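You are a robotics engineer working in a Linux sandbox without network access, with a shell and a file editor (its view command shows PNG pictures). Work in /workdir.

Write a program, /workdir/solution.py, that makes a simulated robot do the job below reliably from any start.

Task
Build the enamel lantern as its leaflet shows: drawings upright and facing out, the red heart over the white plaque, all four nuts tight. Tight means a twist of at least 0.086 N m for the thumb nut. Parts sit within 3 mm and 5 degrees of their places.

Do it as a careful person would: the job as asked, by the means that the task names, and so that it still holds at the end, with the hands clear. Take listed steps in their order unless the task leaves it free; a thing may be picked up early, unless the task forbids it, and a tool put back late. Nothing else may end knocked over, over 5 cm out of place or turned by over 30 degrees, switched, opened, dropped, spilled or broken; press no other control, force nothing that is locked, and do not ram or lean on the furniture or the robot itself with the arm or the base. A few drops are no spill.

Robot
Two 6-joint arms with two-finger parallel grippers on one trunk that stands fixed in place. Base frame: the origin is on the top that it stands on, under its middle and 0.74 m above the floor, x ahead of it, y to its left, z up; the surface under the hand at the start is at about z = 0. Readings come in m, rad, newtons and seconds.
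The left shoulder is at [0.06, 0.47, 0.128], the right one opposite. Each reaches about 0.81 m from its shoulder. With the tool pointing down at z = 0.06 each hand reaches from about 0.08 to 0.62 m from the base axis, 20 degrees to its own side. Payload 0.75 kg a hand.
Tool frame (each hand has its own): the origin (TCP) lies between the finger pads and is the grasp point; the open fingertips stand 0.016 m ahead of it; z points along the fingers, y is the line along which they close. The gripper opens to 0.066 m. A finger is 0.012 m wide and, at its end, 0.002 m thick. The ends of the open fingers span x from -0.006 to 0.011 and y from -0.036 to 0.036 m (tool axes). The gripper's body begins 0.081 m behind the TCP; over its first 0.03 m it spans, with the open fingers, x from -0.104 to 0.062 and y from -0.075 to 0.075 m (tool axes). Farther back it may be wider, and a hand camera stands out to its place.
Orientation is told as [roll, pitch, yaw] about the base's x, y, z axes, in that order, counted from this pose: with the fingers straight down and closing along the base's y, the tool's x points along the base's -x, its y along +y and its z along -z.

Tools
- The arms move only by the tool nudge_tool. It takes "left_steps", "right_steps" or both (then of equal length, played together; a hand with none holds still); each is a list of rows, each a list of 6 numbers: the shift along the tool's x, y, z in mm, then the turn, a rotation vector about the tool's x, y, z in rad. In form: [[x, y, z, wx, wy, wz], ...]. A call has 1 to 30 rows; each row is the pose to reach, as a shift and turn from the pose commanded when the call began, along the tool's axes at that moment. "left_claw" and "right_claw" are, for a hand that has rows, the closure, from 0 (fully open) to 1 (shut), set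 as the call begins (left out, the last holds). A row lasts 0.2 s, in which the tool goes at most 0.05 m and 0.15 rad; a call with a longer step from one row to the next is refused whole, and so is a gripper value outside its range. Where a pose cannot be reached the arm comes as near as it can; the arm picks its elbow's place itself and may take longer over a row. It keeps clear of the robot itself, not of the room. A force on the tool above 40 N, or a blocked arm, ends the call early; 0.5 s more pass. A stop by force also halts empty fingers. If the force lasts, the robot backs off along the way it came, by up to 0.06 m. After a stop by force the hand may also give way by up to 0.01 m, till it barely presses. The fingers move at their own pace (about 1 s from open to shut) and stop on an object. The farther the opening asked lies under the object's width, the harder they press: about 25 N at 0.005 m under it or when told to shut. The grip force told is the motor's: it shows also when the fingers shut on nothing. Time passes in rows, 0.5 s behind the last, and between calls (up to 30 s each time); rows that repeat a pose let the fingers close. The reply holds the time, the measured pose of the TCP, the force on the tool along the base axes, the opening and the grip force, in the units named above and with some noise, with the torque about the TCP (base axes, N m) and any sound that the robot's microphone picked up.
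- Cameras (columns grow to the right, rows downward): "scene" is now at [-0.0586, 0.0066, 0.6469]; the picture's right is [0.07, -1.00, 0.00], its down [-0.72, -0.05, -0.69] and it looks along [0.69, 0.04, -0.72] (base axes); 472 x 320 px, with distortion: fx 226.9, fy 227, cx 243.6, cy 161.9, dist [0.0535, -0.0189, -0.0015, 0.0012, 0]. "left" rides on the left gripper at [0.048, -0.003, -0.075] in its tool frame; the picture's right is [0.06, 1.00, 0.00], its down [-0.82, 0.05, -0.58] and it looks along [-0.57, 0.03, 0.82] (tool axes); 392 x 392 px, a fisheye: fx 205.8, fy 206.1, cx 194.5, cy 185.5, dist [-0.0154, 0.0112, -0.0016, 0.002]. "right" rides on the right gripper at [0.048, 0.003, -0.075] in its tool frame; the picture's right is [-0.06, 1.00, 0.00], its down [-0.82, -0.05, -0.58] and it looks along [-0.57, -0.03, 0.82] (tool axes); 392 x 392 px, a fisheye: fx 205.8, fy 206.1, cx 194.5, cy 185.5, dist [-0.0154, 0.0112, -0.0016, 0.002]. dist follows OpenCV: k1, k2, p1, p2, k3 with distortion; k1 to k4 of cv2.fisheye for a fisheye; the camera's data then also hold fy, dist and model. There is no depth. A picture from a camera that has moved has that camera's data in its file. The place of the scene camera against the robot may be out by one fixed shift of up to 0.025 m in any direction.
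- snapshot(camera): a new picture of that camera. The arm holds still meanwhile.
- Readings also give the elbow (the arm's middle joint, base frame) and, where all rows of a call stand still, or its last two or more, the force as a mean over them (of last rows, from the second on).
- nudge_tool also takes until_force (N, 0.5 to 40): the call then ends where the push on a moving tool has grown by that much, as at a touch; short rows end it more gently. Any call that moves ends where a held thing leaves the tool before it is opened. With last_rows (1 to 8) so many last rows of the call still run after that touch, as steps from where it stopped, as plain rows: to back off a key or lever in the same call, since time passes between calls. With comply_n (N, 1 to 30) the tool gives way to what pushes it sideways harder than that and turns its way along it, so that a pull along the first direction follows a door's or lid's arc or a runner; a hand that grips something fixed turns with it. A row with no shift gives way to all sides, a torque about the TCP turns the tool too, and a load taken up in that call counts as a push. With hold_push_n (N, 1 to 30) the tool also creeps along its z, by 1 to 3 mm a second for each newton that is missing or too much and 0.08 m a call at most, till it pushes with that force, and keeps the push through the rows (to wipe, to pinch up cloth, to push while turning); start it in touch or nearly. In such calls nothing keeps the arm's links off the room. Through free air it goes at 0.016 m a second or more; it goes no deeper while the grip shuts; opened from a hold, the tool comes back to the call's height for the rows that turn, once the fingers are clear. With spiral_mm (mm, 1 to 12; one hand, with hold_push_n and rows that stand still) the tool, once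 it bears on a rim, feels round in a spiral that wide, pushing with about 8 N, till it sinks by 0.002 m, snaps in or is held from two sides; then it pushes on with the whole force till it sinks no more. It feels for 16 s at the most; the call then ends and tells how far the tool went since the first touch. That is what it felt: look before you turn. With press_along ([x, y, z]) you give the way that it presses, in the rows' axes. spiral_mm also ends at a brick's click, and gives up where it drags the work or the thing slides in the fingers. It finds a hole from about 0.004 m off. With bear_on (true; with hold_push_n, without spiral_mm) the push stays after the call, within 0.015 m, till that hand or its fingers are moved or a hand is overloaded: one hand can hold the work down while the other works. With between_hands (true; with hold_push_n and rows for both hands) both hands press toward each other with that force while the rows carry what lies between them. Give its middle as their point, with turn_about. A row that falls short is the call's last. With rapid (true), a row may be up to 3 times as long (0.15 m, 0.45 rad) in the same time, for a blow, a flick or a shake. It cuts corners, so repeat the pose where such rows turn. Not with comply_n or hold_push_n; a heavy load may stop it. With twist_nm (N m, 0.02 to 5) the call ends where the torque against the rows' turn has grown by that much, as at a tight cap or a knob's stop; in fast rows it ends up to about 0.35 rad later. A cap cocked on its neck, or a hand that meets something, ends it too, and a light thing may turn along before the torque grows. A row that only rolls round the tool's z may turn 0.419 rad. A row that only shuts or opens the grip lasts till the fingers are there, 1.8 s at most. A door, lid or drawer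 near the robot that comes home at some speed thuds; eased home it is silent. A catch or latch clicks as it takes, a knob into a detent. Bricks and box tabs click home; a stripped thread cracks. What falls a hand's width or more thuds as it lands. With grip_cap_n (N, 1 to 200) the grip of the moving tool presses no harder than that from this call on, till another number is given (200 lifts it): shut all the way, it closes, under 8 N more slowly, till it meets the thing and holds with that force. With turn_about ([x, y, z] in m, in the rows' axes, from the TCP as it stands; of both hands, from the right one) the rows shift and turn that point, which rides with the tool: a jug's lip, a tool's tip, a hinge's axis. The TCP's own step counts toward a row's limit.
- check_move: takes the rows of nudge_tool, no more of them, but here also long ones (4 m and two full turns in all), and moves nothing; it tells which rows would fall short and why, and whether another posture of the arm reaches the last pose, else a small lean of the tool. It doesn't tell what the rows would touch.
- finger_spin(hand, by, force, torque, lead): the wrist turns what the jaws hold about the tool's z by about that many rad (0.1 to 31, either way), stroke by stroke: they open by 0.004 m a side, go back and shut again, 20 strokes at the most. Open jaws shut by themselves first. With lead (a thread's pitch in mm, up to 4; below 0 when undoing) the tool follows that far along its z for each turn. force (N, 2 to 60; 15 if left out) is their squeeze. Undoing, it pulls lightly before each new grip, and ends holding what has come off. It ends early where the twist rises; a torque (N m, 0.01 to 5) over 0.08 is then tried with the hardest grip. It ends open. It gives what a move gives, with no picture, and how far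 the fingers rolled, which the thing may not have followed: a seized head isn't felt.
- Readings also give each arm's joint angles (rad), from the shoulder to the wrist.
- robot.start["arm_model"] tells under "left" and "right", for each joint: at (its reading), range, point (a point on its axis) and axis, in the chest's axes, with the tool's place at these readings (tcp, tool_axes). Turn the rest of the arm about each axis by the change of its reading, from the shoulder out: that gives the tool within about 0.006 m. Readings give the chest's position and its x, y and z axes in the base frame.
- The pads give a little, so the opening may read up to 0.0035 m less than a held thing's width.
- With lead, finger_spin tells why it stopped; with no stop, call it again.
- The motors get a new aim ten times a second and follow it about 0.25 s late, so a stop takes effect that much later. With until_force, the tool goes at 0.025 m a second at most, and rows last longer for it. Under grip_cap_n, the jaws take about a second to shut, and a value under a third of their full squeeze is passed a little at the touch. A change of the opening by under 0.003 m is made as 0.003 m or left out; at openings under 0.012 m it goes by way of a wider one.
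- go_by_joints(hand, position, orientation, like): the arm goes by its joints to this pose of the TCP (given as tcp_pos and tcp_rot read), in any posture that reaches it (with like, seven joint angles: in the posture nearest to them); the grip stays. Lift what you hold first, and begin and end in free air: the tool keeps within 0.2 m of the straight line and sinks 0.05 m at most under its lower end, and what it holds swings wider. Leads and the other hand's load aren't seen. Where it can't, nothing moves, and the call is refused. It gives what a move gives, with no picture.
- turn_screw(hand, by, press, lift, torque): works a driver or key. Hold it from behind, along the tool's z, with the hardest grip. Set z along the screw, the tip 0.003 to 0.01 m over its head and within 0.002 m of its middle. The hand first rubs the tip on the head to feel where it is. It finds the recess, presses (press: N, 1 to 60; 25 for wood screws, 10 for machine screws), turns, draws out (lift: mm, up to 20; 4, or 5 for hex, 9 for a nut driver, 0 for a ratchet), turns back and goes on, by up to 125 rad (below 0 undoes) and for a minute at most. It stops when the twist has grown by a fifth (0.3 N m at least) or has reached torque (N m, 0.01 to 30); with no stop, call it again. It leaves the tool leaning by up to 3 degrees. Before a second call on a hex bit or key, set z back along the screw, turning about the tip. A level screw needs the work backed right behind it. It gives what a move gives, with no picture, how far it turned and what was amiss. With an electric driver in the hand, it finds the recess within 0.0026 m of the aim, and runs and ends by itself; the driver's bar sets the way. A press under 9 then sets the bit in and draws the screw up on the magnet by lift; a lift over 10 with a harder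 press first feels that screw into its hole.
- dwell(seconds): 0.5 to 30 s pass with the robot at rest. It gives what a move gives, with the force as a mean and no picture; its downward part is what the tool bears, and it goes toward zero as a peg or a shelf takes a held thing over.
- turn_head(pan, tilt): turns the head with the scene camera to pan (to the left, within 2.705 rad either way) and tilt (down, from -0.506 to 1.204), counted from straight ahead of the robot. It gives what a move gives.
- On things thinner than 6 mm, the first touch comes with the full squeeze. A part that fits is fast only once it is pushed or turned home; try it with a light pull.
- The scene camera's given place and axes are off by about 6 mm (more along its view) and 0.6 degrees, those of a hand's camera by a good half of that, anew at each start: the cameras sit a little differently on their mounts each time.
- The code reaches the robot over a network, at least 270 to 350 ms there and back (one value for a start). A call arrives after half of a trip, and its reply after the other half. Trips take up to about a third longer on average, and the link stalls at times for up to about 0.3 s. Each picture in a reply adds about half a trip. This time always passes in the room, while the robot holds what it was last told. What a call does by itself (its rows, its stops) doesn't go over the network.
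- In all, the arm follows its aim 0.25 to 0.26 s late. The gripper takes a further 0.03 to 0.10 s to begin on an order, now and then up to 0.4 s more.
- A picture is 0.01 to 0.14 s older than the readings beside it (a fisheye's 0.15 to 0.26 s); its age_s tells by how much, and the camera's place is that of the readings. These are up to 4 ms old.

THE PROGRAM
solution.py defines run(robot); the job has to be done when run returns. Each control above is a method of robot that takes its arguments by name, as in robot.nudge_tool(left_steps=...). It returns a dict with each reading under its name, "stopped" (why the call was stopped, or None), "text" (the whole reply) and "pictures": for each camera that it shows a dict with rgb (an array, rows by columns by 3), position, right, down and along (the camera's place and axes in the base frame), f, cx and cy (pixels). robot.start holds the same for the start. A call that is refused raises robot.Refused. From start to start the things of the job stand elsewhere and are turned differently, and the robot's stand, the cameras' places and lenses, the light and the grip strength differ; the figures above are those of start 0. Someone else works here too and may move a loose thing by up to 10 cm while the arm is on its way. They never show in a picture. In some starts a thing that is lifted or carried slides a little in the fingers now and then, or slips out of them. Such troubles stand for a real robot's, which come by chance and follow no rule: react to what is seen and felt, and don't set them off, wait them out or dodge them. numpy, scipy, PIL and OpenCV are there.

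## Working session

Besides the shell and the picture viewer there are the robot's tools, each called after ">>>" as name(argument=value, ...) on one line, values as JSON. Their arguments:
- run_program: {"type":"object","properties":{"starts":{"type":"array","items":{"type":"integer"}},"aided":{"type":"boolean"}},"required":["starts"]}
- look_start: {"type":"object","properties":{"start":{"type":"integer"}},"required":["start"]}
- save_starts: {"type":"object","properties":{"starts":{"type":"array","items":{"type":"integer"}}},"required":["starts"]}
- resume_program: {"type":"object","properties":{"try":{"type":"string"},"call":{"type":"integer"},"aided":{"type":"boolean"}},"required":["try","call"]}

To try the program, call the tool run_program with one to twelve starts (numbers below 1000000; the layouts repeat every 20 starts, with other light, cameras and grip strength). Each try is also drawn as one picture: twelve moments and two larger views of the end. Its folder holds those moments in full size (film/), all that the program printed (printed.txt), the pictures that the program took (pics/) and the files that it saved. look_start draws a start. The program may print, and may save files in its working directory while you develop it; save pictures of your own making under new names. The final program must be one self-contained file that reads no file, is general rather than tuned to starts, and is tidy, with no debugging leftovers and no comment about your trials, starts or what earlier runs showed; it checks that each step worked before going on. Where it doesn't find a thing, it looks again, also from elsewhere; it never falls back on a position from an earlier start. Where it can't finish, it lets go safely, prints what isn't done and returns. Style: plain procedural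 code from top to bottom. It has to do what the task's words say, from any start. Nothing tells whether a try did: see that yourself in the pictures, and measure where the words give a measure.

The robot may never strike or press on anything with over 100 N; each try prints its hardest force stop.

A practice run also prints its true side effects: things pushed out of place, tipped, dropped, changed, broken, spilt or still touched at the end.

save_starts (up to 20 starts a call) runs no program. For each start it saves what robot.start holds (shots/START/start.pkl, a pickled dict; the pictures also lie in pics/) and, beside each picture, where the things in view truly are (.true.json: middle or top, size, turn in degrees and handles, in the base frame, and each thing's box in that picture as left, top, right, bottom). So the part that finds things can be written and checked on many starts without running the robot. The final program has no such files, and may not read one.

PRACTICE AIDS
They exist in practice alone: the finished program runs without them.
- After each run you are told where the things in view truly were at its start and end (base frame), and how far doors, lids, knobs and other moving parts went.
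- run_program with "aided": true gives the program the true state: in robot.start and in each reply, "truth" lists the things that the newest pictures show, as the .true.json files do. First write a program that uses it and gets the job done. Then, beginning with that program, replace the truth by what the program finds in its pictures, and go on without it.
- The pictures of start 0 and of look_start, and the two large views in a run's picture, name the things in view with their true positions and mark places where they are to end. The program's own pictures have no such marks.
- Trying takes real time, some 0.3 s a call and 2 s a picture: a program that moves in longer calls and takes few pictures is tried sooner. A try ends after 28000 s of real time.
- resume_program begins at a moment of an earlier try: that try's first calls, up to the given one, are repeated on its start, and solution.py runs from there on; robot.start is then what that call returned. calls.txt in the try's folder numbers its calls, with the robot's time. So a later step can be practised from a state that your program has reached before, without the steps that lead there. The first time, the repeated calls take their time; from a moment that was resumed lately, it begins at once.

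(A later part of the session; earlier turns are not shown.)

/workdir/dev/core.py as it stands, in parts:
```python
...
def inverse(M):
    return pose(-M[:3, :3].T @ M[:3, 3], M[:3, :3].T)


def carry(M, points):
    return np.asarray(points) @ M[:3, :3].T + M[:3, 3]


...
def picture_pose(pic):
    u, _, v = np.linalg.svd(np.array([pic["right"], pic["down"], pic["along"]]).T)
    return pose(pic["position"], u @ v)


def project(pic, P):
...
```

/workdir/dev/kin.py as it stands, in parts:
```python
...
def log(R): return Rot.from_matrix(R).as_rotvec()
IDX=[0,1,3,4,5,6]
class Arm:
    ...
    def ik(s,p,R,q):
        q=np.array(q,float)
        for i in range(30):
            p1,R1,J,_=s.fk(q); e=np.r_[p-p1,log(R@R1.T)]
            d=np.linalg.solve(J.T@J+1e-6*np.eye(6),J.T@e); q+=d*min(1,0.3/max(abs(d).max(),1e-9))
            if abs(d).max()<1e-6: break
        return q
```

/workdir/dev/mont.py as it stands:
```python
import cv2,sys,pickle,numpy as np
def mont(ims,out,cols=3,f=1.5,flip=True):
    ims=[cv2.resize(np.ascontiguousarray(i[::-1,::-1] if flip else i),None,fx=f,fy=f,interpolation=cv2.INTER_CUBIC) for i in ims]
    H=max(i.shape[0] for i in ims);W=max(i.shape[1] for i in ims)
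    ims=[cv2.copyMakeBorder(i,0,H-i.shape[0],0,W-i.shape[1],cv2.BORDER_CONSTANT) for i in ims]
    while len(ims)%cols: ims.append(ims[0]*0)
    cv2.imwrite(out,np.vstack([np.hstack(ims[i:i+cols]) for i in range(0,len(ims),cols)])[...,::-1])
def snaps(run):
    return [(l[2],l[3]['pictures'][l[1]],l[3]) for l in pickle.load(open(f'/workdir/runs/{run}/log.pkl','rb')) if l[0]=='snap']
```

```bash
cd /workdir; cat > dev/fric3.py <<'E'
import sys; sys.path.insert(0,'/workdir/dev')
from kin import *; import pickle
np.set_printoptions(precision=1,suppress=True,linewidth=200,formatter={'float':lambda x:'%5.1f'%x})
s=int(sys.argv[1]); st=pickle.load(open(f'shots/{s}/start.pkl','rb'))
L=pickle.load(open(f'runs/006_start{s}/log.pkl','rb'))
for h in sys.argv[2:]:
    a=Arm(st,h)
    for tag,cmd,r in L:
        if tag=='up': continue
        q=np.array(r[h+'_joint angles'])[IDX]; qc=a.ik(*cmd[h],q)
        print('%-7s%6.1f'%(tag,r['time_s']),(r[h+'_tcp_pos']-cmd[h][0])*1000,np.array(r[h+'_tcp_rot'])*1000,(q-qc)*1000,np.array(r[h+'_wrist_force']))
E
python3 dev/fric3.py 1 left
```

```text
go        2.3 [ -1.0   3.1  -2.2] [ 12.0  -2.0  -5.0] [  2.9  -6.9  16.6  -7.6  -1.6  -5.3] [ -3.1   5.4  -3.0]
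go        3.9 [  1.1  -0.3  -0.1] [  7.0  -5.0  -5.0] [  2.9   5.9  -6.3  -7.6   5.5  -2.1] [  1.9  -2.5   1.9]
still1    4.9 [  1.1  -0.2  -0.3] [  9.0  -5.0  -5.0] [  2.9   5.9  -6.3  -7.6   5.5  -2.1] [  2.0  -1.9   1.3]
still1    6.0 [  1.0  -0.2  -0.4] [  9.0  -5.0  -5.0] [  2.9   5.9  -6.3  -7.6   5.5  -2.1] [  1.2  -2.6   1.9]
still1    7.0 [  1.0  -0.1  -0.5] [  9.0  -5.0  -5.0] [  2.9   5.9  -4.3  -9.6   5.5  -2.1] [  2.2  -2.4   2.0]
still1    8.0 [  0.8   0.2  -0.7] [  9.0  -5.0  -5.0] [  2.9   5.9  -4.3  -9.6   5.5  -2.1] [  1.7  -1.2   0.7]
still1    9.1 [  0.8   0.2  -0.8] [  9.0  -5.0  -5.0] [  2.9   5.9  -4.3  -9.6   3.5  -2.1] [  0.6  -2.1   2.5]
still1   10.1 [  0.7   0.3  -0.9] [  9.0  -4.0  -5.0] [  2.9   5.9  -4.3  -9.6   3.5  -2.1] [  2.0  -2.2   1.5]
still1   11.1 [  0.7   0.3  -1.0] [ 11.0  -4.0  -5.0] [  2.9   5.9  -2.3  -9.6   3.5  -2.1] [  1.4  -2.0   0.9]
still1   12.1 [  0.7   0.4  -1.1] [ 11.0  -4.0  -5.0] [  2.9   5.9  -2.3  -9.6   3.5  -2.1] [  2.1  -2.0   1.7]
still1   13.2 [  0.6   0.4  -1.2] [ 11.0  -4.0  -5.0] [  2.9   5.9  -2.3  -9.6   3.5  -2.1] [  0.4  -1.2   0.9]
still1   14.2 [  0.6   0.3  -1.5] [ 11.0  -4.0  -5.0] [  2.9   5.9  -2.3  -9.6   3.5  -2.1] [  1.2  -1.3   1.2]
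still1   15.2 [  0.6   0.4  -1.6] [ 11.0  -4.0  -5.0] [  2.9   5.9  -2.3  -9.6   3.5  -2.1] [  1.2  -1.4   0.6]
still1   16.2 [  0.5   0.4  -1.6] [ 11.0  -4.0  -5.0] [  2.9   5.9  -2.3  -9.6   3.5  -2.1] [  1.3  -0.9  -0.2]
dwell    17.5 [  0.5   0.4  -1.7] [ 11.0  -4.0  -5.0] [  2.9   5.9  -1.3  -9.6   3.5  -2.1] [  1.1  -1.7   0.9]
dwell    18.9 [  0.5   0.5  -1.8] [ 11.0  -4.0  -5.0] [  2.9   5.9  -1.3  -9.6   3.5  -2.1] [  0.9  -1.1   1.0]
dwell    20.2 [  0.4   0.5  -1.9] [ 12.0  -4.0  -5.0] [  2.9   5.9  -1.3  -9.6   3.5  -2.1] [ -0.1  -1.5   1.0]
dwell    21.5 [  0.4   0.5  -1.9] [ 12.0  -4.0  -5.0] [  2.9   5.9  -1.3  -9.6   3.5  -0.1] [  0.3  -1.3   0.5]
dwell    22.8 [  0.4   0.6  -2.0] [ 12.0  -4.0  -5.0] [  2.9   5.9  -1.3  -9.6   3.5  -0.1] [  0.0  -0.6   0.4]
dwell    24.2 [  0.2   0.5  -1.9] [ 12.0  -4.0  -5.0] [  2.9   5.9  -1.3  -9.6   3.5  -0.1] [ -0.6  -0.5   0.7]
dwell    25.5 [  0.2   0.5  -1.9] [ 12.0  -4.0  -4.0] [  2.9   5.9  -1.3  -9.6   3.5  -0.1] [  0.6   0.5   0.1]
dwell    26.8 [  0.1   0.5  -2.0] [ 12.0  -4.0  -4.0] [  2.9   5.9  -1.3  -9.6   3.5  -0.1] [  0.4   0.2   0.6]
still8   29.2 [  0.1   0.6  -2.0] [ 12.0  -4.0  -4.0] [  2.9   5.9   0.7  -9.6   3.5  -0.1] [ -0.2   0.2   0.9]
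still8   31.7 [  0.1   0.6  -2.1] [ 12.0  -4.0  -4.0] [  2.9   5.9   0.7  -9.6   3.5  -0.1] [  0.5   0.0   0.2]
still8   34.1 [  0.1   0.6  -2.1] [ 12.0  -4.0  -4.0] [  2.9   5.9   0.7  -9.6   3.5  -0.1] [ -0.2  -0.3   0.9]
still8   36.5 [  0.0   0.6  -2.2] [ 12.0  -4.0  -4.0] [  2.9   5.9   0.7  -9.6   3.5  -0.1] [  0.7   0.5   0.7]
still8   39.0 [  0.0   0.6  -2.2] [ 12.0  -4.0  -4.0] [  2.9   5.9   0.7  -9.6   3.5  -0.1] [ -0.6  -0.9  -0.4]
still8   41.4 [  0.0   0.6  -2.3] [ 12.0  -4.0  -4.0] [  2.9   5.9   0.7  -9.6   3.5  -0.1] [  0.5  -1.1   0.5]
still8   43.8 [  0.0   0.6  -2.3] [ 12.0  -4.0  -4.0] [  2.9   5.9   0.7  -9.6   3.5  -0.1] [ -0.9  -0.3  -0.2]
still8   46.2 [  0.0   0.6  -2.3] [ 12.0  -4.0  -4.0] [  3.9   5.9   0.7  -9.6   3.5  -0.1] [  0.6   0.6   0.2]
fast     48.7 [  0.9  -0.4  -0.1] [  9.0  -7.0  -4.0] [  3.9   5.9  -8.3  -9.6   5.5  -0.1] [  2.8  -3.0   2.9]
fast     51.1 [  1.0  -0.5   0.3] [  9.0  -7.0  -4.0] [  3.9   5.9  -8.3  -9.6   5.5  -0.1] [  1.2  -2.4   2.1]
fast     53.6 [  0.8  -0.2  -0.1] [  9.0  -7.0  -3.0] [  3.9   5.9  -6.3  -9.6   5.5  -0.1] [  1.4  -2.1   1.0]
fast     56.0 [  0.9  -0.8   1.2] [  7.0  -7.0  -4.0] [  3.9   5.9 -11.3  -9.6   7.5  -0.1] [  1.3  -2.8   2.0]
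fast     58.5 [  0.8  -0.2  -0.4] [  9.0  -7.0  -3.0] [  3.9   5.9  -6.3  -9.6   5.5  -0.1] [  2.4  -2.2   2.2]
fast     60.9 [  0.7  -0.5   1.2] [  7.0  -7.0  -3.0] [  3.9   5.9 -11.3  -9.6   8.5   1.9] [  0.9  -2.3   2.4]
fast     63.5 [  0.9  -0.4   0.4] [  8.0  -7.0  -4.0] [  3.9   5.9  -8.3  -9.6   5.5   1.9] [  1.7  -2.0   2.2]
fast     65.9 [  0.6  -0.3   0.4] [  9.0  -7.0  -4.0] [  3.9   5.9  -8.3  -9.6   5.5   1.9] [  2.0  -1.9   2.8]
slow     70.0 [  0.9  -0.7   1.0] [  7.0  -7.0  -3.0] [  3.9   5.9  -9.3  -9.6   7.5   1.9] [  0.7  -2.2   2.2]
slow     74.0 [  1.0  -0.8   0.6] [  7.0  -9.0  -4.0] [  3.9   5.9  -9.3  -9.6   5.5   1.9] [  1.2  -2.1   2.8]
slow     78.1 [  1.0  -1.2   1.5] [  5.0  -9.0  -4.0] [  3.9   5.9 -11.3  -9.6   7.5   1.9] [  0.6  -1.1   1.9]
slow     82.1 [  0.9  -0.5   0.8] [  7.0  -7.0  -4.0] [  3.9   5.9  -9.3  -9.6   7.5   1.9] [  1.5  -1.7   2.2]
slow     86.2 [  1.0  -0.7   0.3] [  7.0  -7.0  -3.0] [  3.9   5.9  -8.3  -9.6   5.5   1.9] [  1.8  -2.4   2.6]
slow     90.2 [  0.6  -0.4  -0.5] [  8.0  -5.0  -4.0] [  3.9   5.9  -6.3  -9.6   5.5   1.9] [  1.4  -2.3   1.7]
slow     94.3 [  0.9  -0.8   0.8] [  7.0  -7.0  -3.0] [  3.9   5.9  -9.3  -9.6   7.5   1.9] [  1.7  -3.0   2.5]
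slow     98.3 [  0.6  -0.5  -0.4] [  9.0  -7.0  -3.0] [  3.9   5.9  -6.3  -9.6   5.5   1.9] [  0.9  -2.5   2.5]
step    100.6 [ -0.5   1.7  -4.4] [ 21.0   0.0  -1.0] [  3.9   7.3   6.4  -9.6   5.4   1.8] [ -1.3   1.3  -1.8]
step    101.6 [ -0.2   0.6  -3.1] [ 15.0  -2.0  -2.0] [  3.9   7.5   0.9  -9.6   3.7   1.8] [  0.6  -0.7  -0.2]
step    102.6 [  0.2   0.0  -2.1] [ 12.0  -4.0  -2.0] [  3.9   7.6  -2.6  -9.6   3.1   1.8] [  0.5  -1.7   1.6]
step    103.7 [  0.5  -0.5  -1.2] [ 10.0  -5.0  -2.0] [  3.9   7.7  -4.1  -9.6   3.5   1.8] [  1.9  -1.4   1.9]
step    104.7 [  0.8  -0.7  -0.8] [  9.0  -7.0  -2.0] [  3.9   7.7  -5.5  -9.6   2.9   1.8] [  1.6  -2.1   2.7]
step    105.7 [  0.9  -0.9   0.0] [  7.0  -7.0  -2.0] [  3.9   7.8  -9.0  -9.6   4.2   1.8] [  2.1  -2.1   2.4]
step    106.7 [  0.6  -0.6  -1.0] [ 10.0  -7.0  -2.0] [  3.9   7.9  -5.4  -9.6   2.6   1.8] [  2.4  -4.1   2.4]
step    107.7 [  0.7  -0.8  -0.5] [  9.0  -7.0  -2.0] [  3.9   7.9  -6.8  -9.6   4.9   1.8] [  1.9  -1.9   2.6]
step    108.8 [  1.0  -0.8   0.1] [  9.0  -7.0  -2.0] [  3.9   7.9 -10.2  -9.6   6.3   1.8] [  1.9  -2.4   2.1]
step    109.8 [  0.6  -0.5  -1.3] [ 10.0  -5.0  -2.0] [  3.9   8.0  -5.5  -9.6   4.6   1.8] [  2.2  -3.0   1.8]
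step    110.8 [  0.6  -0.5  -1.3] [ 11.0  -7.0  -2.0] [  3.9   8.0  -4.9 -10.6   3.9   1.8] [  1.8  -3.3   1.5]
step    111.8 [  0.8  -0.7  -0.8] [  9.0  -7.0  -2.0] [  3.9   8.0  -6.2 -10.6   4.3   1.8] [  2.7  -3.4   1.9]
step    112.9 [  0.7  -0.9  -0.5] [  9.0  -7.0  -2.0] [  3.9   8.0  -8.5 -10.6   5.6   1.8] [  2.7  -2.7   1.6]
step    113.9 [  0.8  -0.9  -0.3] [  9.0  -7.0  -2.0] [  3.9   7.9  -9.8 -10.6   4.9   1.8] [  1.8  -3.5   3.6]
step    114.9 [  0.8  -0.9  -0.5] [  9.0  -7.0  -2.0] [  3.9   7.9  -8.1 -10.6   3.2   1.8] [  2.2  -2.7   2.2]
step    115.9 [  0.8  -1.0   0.2] [  7.0  -7.0  -2.0] [  3.9   7.8  -9.3 -10.6   4.6   1.8] [  1.5  -2.5   2.5]
step    117.0 [  0.8  -1.1   0.2] [  7.0  -7.0  -2.0] [  3.9   7.8  -8.6 -10.6   4.9   1.8] [  1.6  -1.7   2.5]
step    118.0 [  0.8  -1.0   0.2] [  7.0  -7.0  -2.0] [  3.9   7.7 -10.8 -10.6   6.2   1.8] [  1.4  -2.3   2.6]
step    119.0 [  0.7  -0.6  -1.0] [ 10.0  -5.0  -2.0] [  3.9   7.6  -5.0 -10.6   4.5   1.8] [  1.6  -3.2   1.5]
step    120.0 [  0.9  -0.9  -0.3] [  9.0  -7.0  -2.0] [  3.9   7.5  -8.2 -10.6   5.8   1.8] [  1.3  -2.0   2.7]
step    121.0 [  0.9  -0.8   0.5] [  9.0  -7.0  -2.0] [  3.9   7.4  -9.4 -10.6   7.1   1.8] [  1.8  -2.7   2.1]
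step    122.1 [  1.0  -1.1   0.6] [  7.0  -7.0  -2.0] [  3.9   7.3 -10.6 -10.6   7.3   1.8] [  0.9  -1.4   2.4]
step    123.1 [  0.6  -0.6  -0.7] [  9.0  -7.0  -2.0] [  3.9   7.2  -6.7 -10.6   3.6   1.8] [  1.9  -2.4   2.3]
step    124.1 [  0.6  -0.6  -0.1] [  9.0  -7.0  -2.0] [  3.9   7.0  -8.9 -10.6   4.9   1.8] [  1.8  -2.3   1.7]
step    125.2 [  1.0  -0.8   0.6] [  9.0  -7.0  -2.0] [  3.9   6.9 -10.0 -10.6   6.2   1.9] [  2.1  -1.2   1.4]
step    126.2 [  0.6  -0.2  -1.3] [ 10.0  -5.0  -3.0] [  3.9   6.7  -3.1 -10.6   2.4   1.9] [  2.7  -2.3   2.3]
step    127.2 [  0.6  -0.2  -0.4] [ 10.0  -5.0  -2.0] [  3.9   6.5  -6.2 -10.6   5.7   1.9] [  2.0  -2.1   1.5]
step    128.2 [  0.8  -0.5   0.2] [  9.0  -7.0  -1.0] [  3.9   6.3  -7.2 -10.6   6.0   1.9] [  2.1  -3.2   1.3]
step    129.2 [  0.6  -0.9   0.2] [  7.0  -7.0  -1.0] [  3.9   6.1  -8.3 -10.6   5.2   1.9] [  1.1  -2.3   2.1]
step    130.3 [  0.7  -1.0   0.7] [  7.0  -9.0  -1.0] [  3.9   5.9  -9.3 -10.6   5.5   1.9] [  1.6  -2.7   2.4]
fast    132.7 [  0.7  -0.2  -0.1] [  9.0  -7.0  -2.0] [  3.9   5.9  -6.3 -10.6   5.5   1.9] [  1.2  -2.5   2.4]
dither  136.4 [  0.3   0.6  -5.0] [ 17.0  -2.0  -4.0] [  3.9   8.9   4.7 -10.6   0.5   1.9] [  0.6  -1.5   0.8]
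fast    138.8 [  0.7  -0.4  -2.5] [ 14.0  -5.0  -4.0] [  3.9   8.9  -4.3 -10.6   3.5   1.9] [  1.9  -3.6   0.9]
dither  142.4 [  0.8   1.2  -4.8] [ 19.0  -3.0  -3.0] [  2.9   8.9   4.7 -12.6   1.5  -0.1] [ -0.5   0.0   0.4]
fast    144.9 [  1.6  -0.4  -2.5] [ 12.0  -9.0  -4.0] [  3.9   8.9  -4.3 -12.6   1.5  -0.1] [  3.3  -4.1   1.9]
dither  148.5 [  0.4   0.9  -4.4] [ 16.0  -5.0   0.0] [  3.9   5.9   5.7 -12.6  -1.5   4.9] [  0.5   0.0   0.0]
fast    151.0 [  1.0   0.1  -2.5] [ 10.0  -9.0   0.0] [  3.9   5.9  -1.3 -12.6   0.5   4.9] [  1.5  -3.8   1.2]
dither  154.6 [  0.4   0.9  -4.0] [ 14.0  -5.0   0.0] [  3.9   5.9   5.7 -12.6  -1.5   3.9] [  0.5  -0.5  -0.4]
fast    157.0 [  1.2  -0.5   0.2] [  8.0  -9.0   0.0] [  3.9   5.9  -8.3 -12.6   7.5   4.9] [  1.2  -2.4   1.2]
dither  160.7 [  1.0   0.2  -5.7] [ 17.0  -4.0  -2.0] [  3.9  10.9   2.7 -10.6   0.5   3.9] [  2.7  -4.3   1.0]
fast    163.1 [  1.5  -1.2  -1.5] [ 12.0  -7.0  -2.0] [  3.9  10.9  -9.3 -10.6   5.5   3.9] [  2.9  -3.9   1.7]
dither  166.7 [  0.7   0.6  -5.5] [ 19.0  -3.0  -4.0] [  3.9  10.9   2.7 -12.6   0.5   1.9] [  0.6  -0.8   0.2]
fast    169.2 [  1.3  -0.9  -1.7] [ 12.0  -7.0  -4.0] [  3.9  10.9  -9.3 -12.6   5.5   1.9] [  2.6  -3.2   1.7]
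dither  172.8 [  0.1  -0.1  -4.9] [ 20.0  -4.0   0.0] [  5.9  12.9  -1.3 -12.6   1.5   6.9] [  1.3  -1.7  -0.1]
fast    175.5 [  0.5  -0.8  -3.4] [ 16.0  -5.0   0.0] [  5.9  10.9  -4.3 -12.6   3.5   6.9] [  2.7  -4.7   1.7]
dither  179.1 [  0.6   0.4  -4.9] [ 14.0  -5.0   0.0] [  3.9   8.9   5.7 -10.6  -3.5   4.9] [  1.3  -2.0   0.4]
```

```bash
cd /workdir; ls runs/006_start1 runs/006_start1/film; python3 - <<'E'
import json,numpy as np
for s in range(20):
    d=json.load(open(f'shots/{s}/pics/000_scene.true.json')); T=d['things'] if isinstance(d,dict) else d
    b=[t for t in T if t['name']=='lantern base']
    if not b: print(s,'none'); continue
    c=np.array(b[0]['centre'][:2]); f=lambda p:(round(np.hypot(p[0]-.06,p[1]-.47),3),round(np.hypot(p[0]-.06,p[1]+.47),3))
    print(s,c,b[0]['yaw'],'centre',*f(c),'corners best',[float(min(f(c+[a*.041,b_*.041]))) for a in(-1,1) for b_ in(1,-1)],'left',[float(f(c+[a*.041,b_*.041])[0]) for a in(-1,1) for b_ in(1,-1)])
E
```

```text
runs/006_start1:
calls.txt
film
film.png
log.pkl
pics
printed.txt
solution.py

runs/006_start1/film:
00_0s.png
01_11s.png
02_27s.png
03_41s.png
04_60s.png
05_71s.png
06_90s.png
07_101s.png
08_119s.png
09_136s.png
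10_163s.png
11_179s.png
0 [0.33 0.01] -90.0 centre 0.533 0.551 corners best [0.477, 0.495, 0.522, 0.538] left [0.477, 0.551, 0.522, 0.59]
1 [ 0.33 -0.04] -90.0 centre 0.577 0.508 corners best [0.522, 0.451, 0.563, 0.498] left [0.522, 0.597, 0.563, 0.633]
2 [ 0.243 -0.037] -90.0 centre 0.539 0.47 corners best [0.487, 0.417, 0.517, 0.451] left [0.487, 0.566, 0.517, 0.592]
3 [ 0.288 -0.007] -88.0 centre 0.529 0.516 corners best [0.474, 0.462, 0.512, 0.5] left [0.474, 0.551, 0.512, 0.584]
4 [ 0.23 -0.04] -90.0 centre 0.538 0.462 corners best [0.486, 0.41, 0.514, 0.443] left [0.486, 0.566, 0.514, 0.59]
5 [0.234 0.003] -88.0 centre 0.498 0.504 corners best [0.446, 0.452, 0.477, 0.483] left [0.446, 0.525, 0.477, 0.552]
6 [ 0.339 -0.051] -91.0 centre 0.591 0.503 corners best [0.518, 0.447, 0.56, 0.495] left [0.536, 0.61, 0.577, 0.647]
7 [ 0.341 -0.042] -90.0 centre 0.584 0.512 corners best [0.527, 0.455, 0.569, 0.503] left [0.529, 0.603, 0.571, 0.64]
8 [ 0.237 -0.045] -89.0 centre 0.545 0.46 corners best [0.485, 0.407, 0.514, 0.442] left [0.493, 0.572, 0.522, 0.597]
9 [0.18 0.01] -90.0 centre 0.475 0.495 corners best [0.426, 0.446, 0.449, 0.468] left [0.426, 0.507, 0.449, 0.526]
10 [ 0.23 -0.04] -90.0 centre 0.538 0.462 corners best [0.486, 0.41, 0.514, 0.443] left [0.486, 0.566, 0.514, 0.59]
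11 [ 0.33 -0.04] -90.0 centre 0.577 0.508 corners best [0.522, 0.451, 0.563, 0.498] left [0.522, 0.597, 0.563, 0.633]
12 [ 0.23 -0.04] -90.0 centre 0.538 0.462 corners best [0.486, 0.41, 0.514, 0.443] left [0.486, 0.566, 0.514, 0.59]
13 [ 0.192 -0.001] -91.0 centre 0.489 0.487 corners best [0.44, 0.438, 0.463, 0.462] left [0.44, 0.52, 0.463, 0.54]
14 [ 0.289 -0.006] -90.0 centre 0.528 0.517 corners best [0.474, 0.463, 0.512, 0.502] left [0.474, 0.55, 0.512, 0.583]
15 [ 0.23 -0.04] -90.0 centre 0.538 0.462 corners best [0.486, 0.41, 0.514, 0.443] left [0.486, 0.566, 0.514, 0.59]
16 [0.28 0.01] -90.0 centre 0.51 0.528 corners best [0.456, 0.474, 0.494, 0.511] left [0.456, 0.532, 0.494, 0.565]
17 [ 0.33 -0.04] -90.0 centre 0.577 0.508 corners best [0.522, 0.451, 0.563, 0.498] left [0.522, 0.597, 0.563, 0.633]
18 [0.23 0.01] -90.0 centre 0.49 0.509 corners best [0.438, 0.458, 0.469, 0.487] left [0.438, 0.517, 0.469, 0.544]
19 [ 0.33 -0.04] -90.0 centre 0.577 0.508 corners best [0.522, 0.451, 0.563, 0.498] left [0.522, 0.597, 0.563, 0.633]
```

View /workdir/runs/006_start1/film.png

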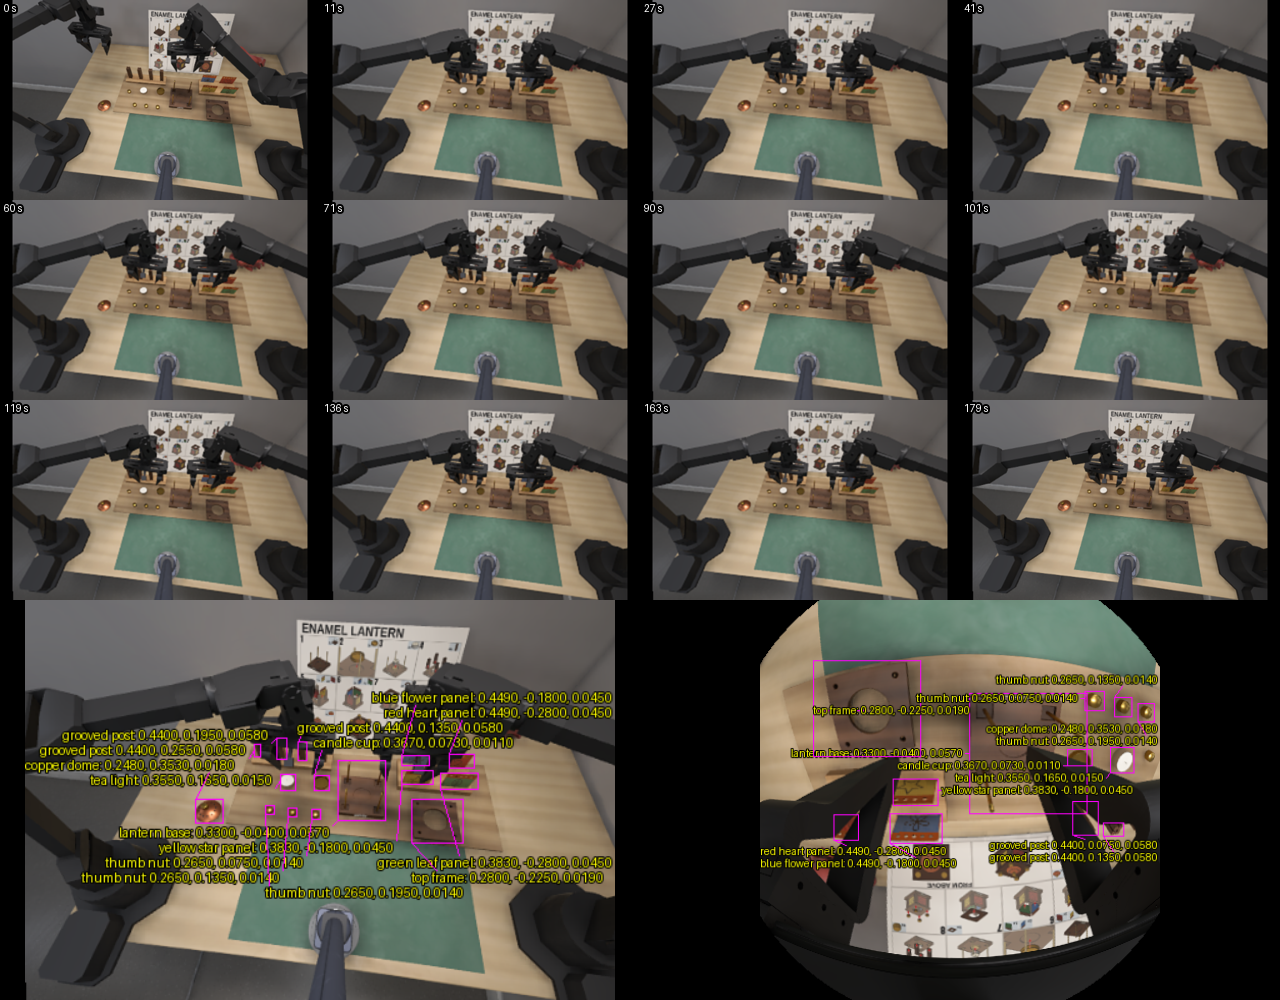

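```bash
cd /workdir; cat > dev/col1.py <<'E'
import sys; sys.path.insert(0,'/workdir/dev')
from core import *; import pickle,json
from mont import mont
np.set_printoptions(precision=2,suppress=True,linewidth=200)
ims=[]
for s in range(0,20,2):
    st=pickle.load(open(f'shots/{s}/start.pkl','rb')); pic=st['pictures']['scene']; C=picture_pose(pic)
    d=json.load(open(f'shots/{s}/pics/000_scene.true.json')); T=d['things']
    b=[t for t in T if t['name']=='lantern base'][0]['centre']
    u=project(pic,carry(inverse(C),np.array(b)+[0,0.05,-0.03])).astype(int)
    ims.append(pic['rgb'][u[1]-45:u[1]+45,max(u[0]-125,0):u[0]+125])
mont(ims,'tmp/a.png',cols=2,f=3.6,flip=False)
E
python3 dev/col1.py
```

```text
(no output)
```

View /workdir/tmp/a.png

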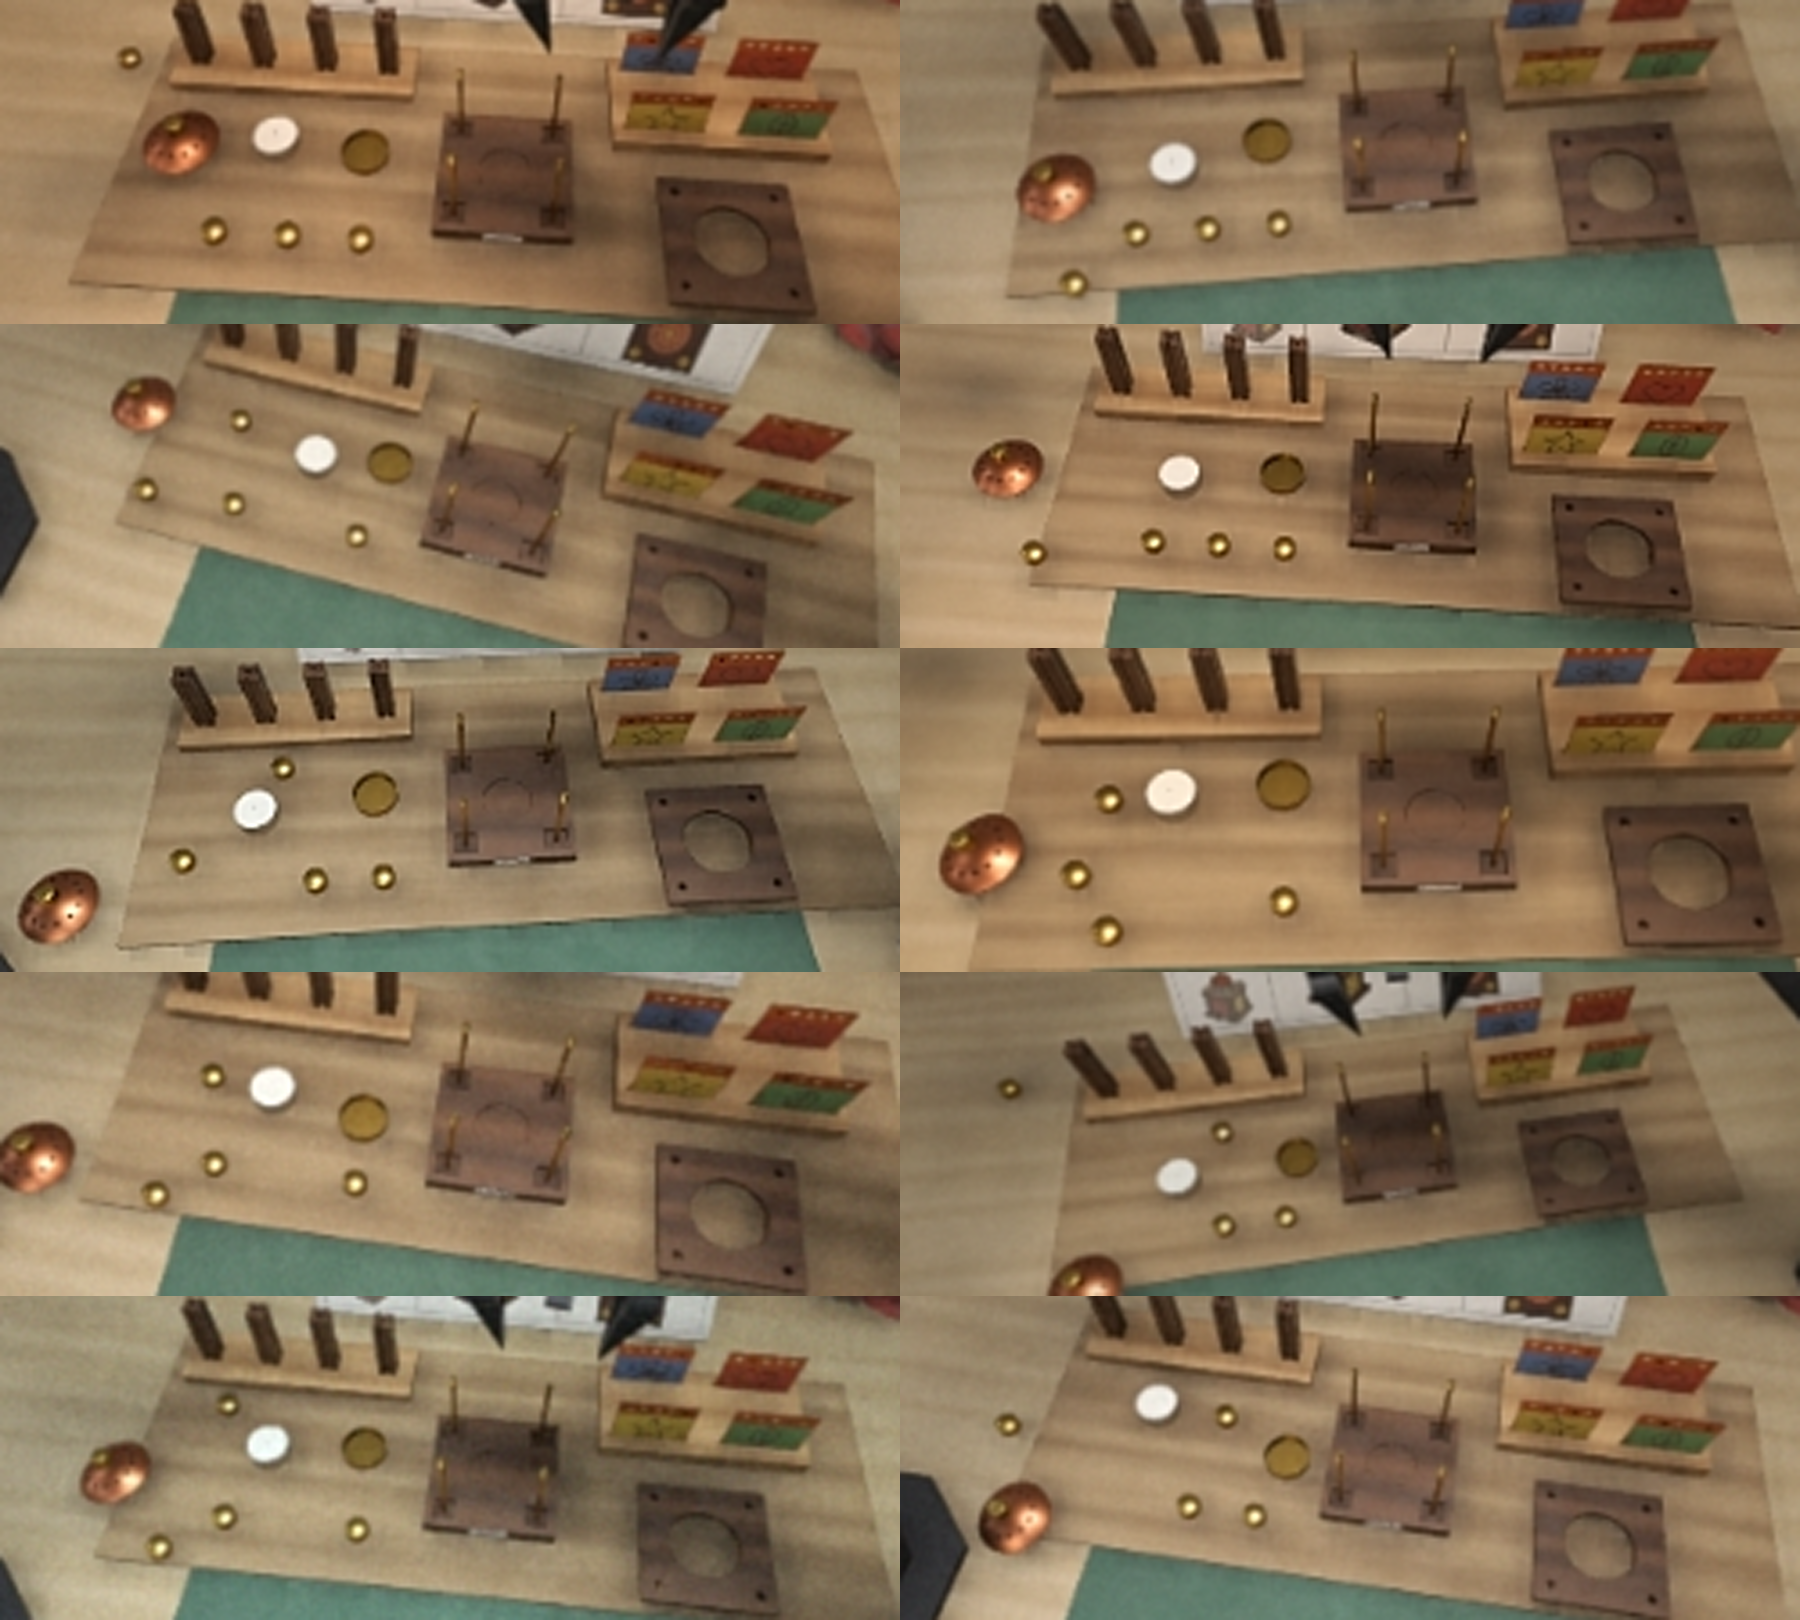

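```bash
cd /workdir; cat > dev/col1.py <<'E'
import sys; sys.path.insert(0,'/workdir/dev')
from core import *; import pickle,json,collections
from mont import mont
np.set_printoptions(precision=2,suppress=True,linewidth=200)
def tones(pic):
    c=np.log(pic['rgb'].astype(np.float32)+12)
    t=np.dstack([c[...,1],c[...,0]-c[...,1],c[...,1]-c[...,2]])
    w=(t[...,1]>0.04)&(t[...,1]<0.4)&(t[...,2]>0.15)&(t[...,2]<0.55)&(t[...,0]>np.median(t[...,0]))
    m=np.median(t[w],0); return t-m,m
S=collections.defaultdict(list); ims=[]
for s in range(20):
    st=pickle.load(open(f'shots/{s}/start.pkl','rb')); pic=st['pictures']['scene']; C=picture_pose(pic)
    T=json.load(open(f'shots/{s}/pics/000_scene.true.json'))['things']
    t,m=tones(pic); print(s,m,end=' ')
    for h in('left','right'): print(tones(st['pictures'][h])[1],end=' ')
    print()
    if s in(0,1,14,16,7,9): ims.append(np.clip(np.hstack([t[...,0]*100+150,t[...,1]*250+100,t[...,2]*200+100])[...,None].repeat(3,2),0,255).astype(np.uint8))
mont(ims,'tmp/a.png',cols=1,f=1.0,flip=False)
E
python3 dev/col1.py
```

```text
0 [4.96 0.2  0.3 ] [5.15 0.18 0.26] [5.09 0.16 0.26] 
1 [5.07 0.12 0.21] [4.98 0.13 0.2 ] [5.06 0.17 0.24] 
2 [4.96 0.14 0.23] [4.91 0.15 0.26] [4.98 0.13 0.25] 
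3 [5.21 0.14 0.25] [5.25 0.13 0.22] [4.98 0.18 0.26] 
4 [5.   0.13 0.24] [5.14 0.11 0.24] [5.   0.19 0.28] 
5 [4.96 0.15 0.24] [5.2  0.11 0.21] [5.03 0.15 0.25] 
6 [4.96 0.18 0.27] [4.98 0.16 0.25] [5.02 0.2  0.29] 
7 [5.06 0.15 0.27] [5.15 0.15 0.22] [5.16 0.16 0.26] 
8 [5.01 0.1  0.22] [5.   0.13 0.23] [4.91 0.14 0.24] 
9 [4.94 0.14 0.22] [5.16 0.1  0.22] [5.14 0.13 0.22] 
10 [4.99 0.17 0.29] [4.97 0.15 0.25] [5.17 0.18 0.26] 
11 [5.11 0.1  0.22] [5.07 0.18 0.26] [5.19 0.15 0.26] 
12 [5.04 0.12 0.23] [5.07 0.18 0.29] [4.93 0.17 0.29] 
13 [4.98 0.13 0.24] [5.04 0.14 0.25] [4.98 0.19 0.27] 
14 [4.91 0.13 0.23] [4.97 0.15 0.24] [5.08 0.18 0.28] 
15 [4.93 0.12 0.22] [4.94 0.14 0.22] [5.05 0.18 0.28] 
16 [5.08 0.07 0.21] [5.3  0.13 0.23] [5.02 0.17 0.27] 
17 [5.11 0.15 0.28] [5.18 0.13 0.23] [5.04 0.18 0.27] 
18 [5.04 0.12 0.22] [5.04 0.12 0.21] [4.91 0.15 0.24] 
19 [5.01 0.14 0.26] [4.89 0.15 0.23] [4.98 0.2  0.27] 
```

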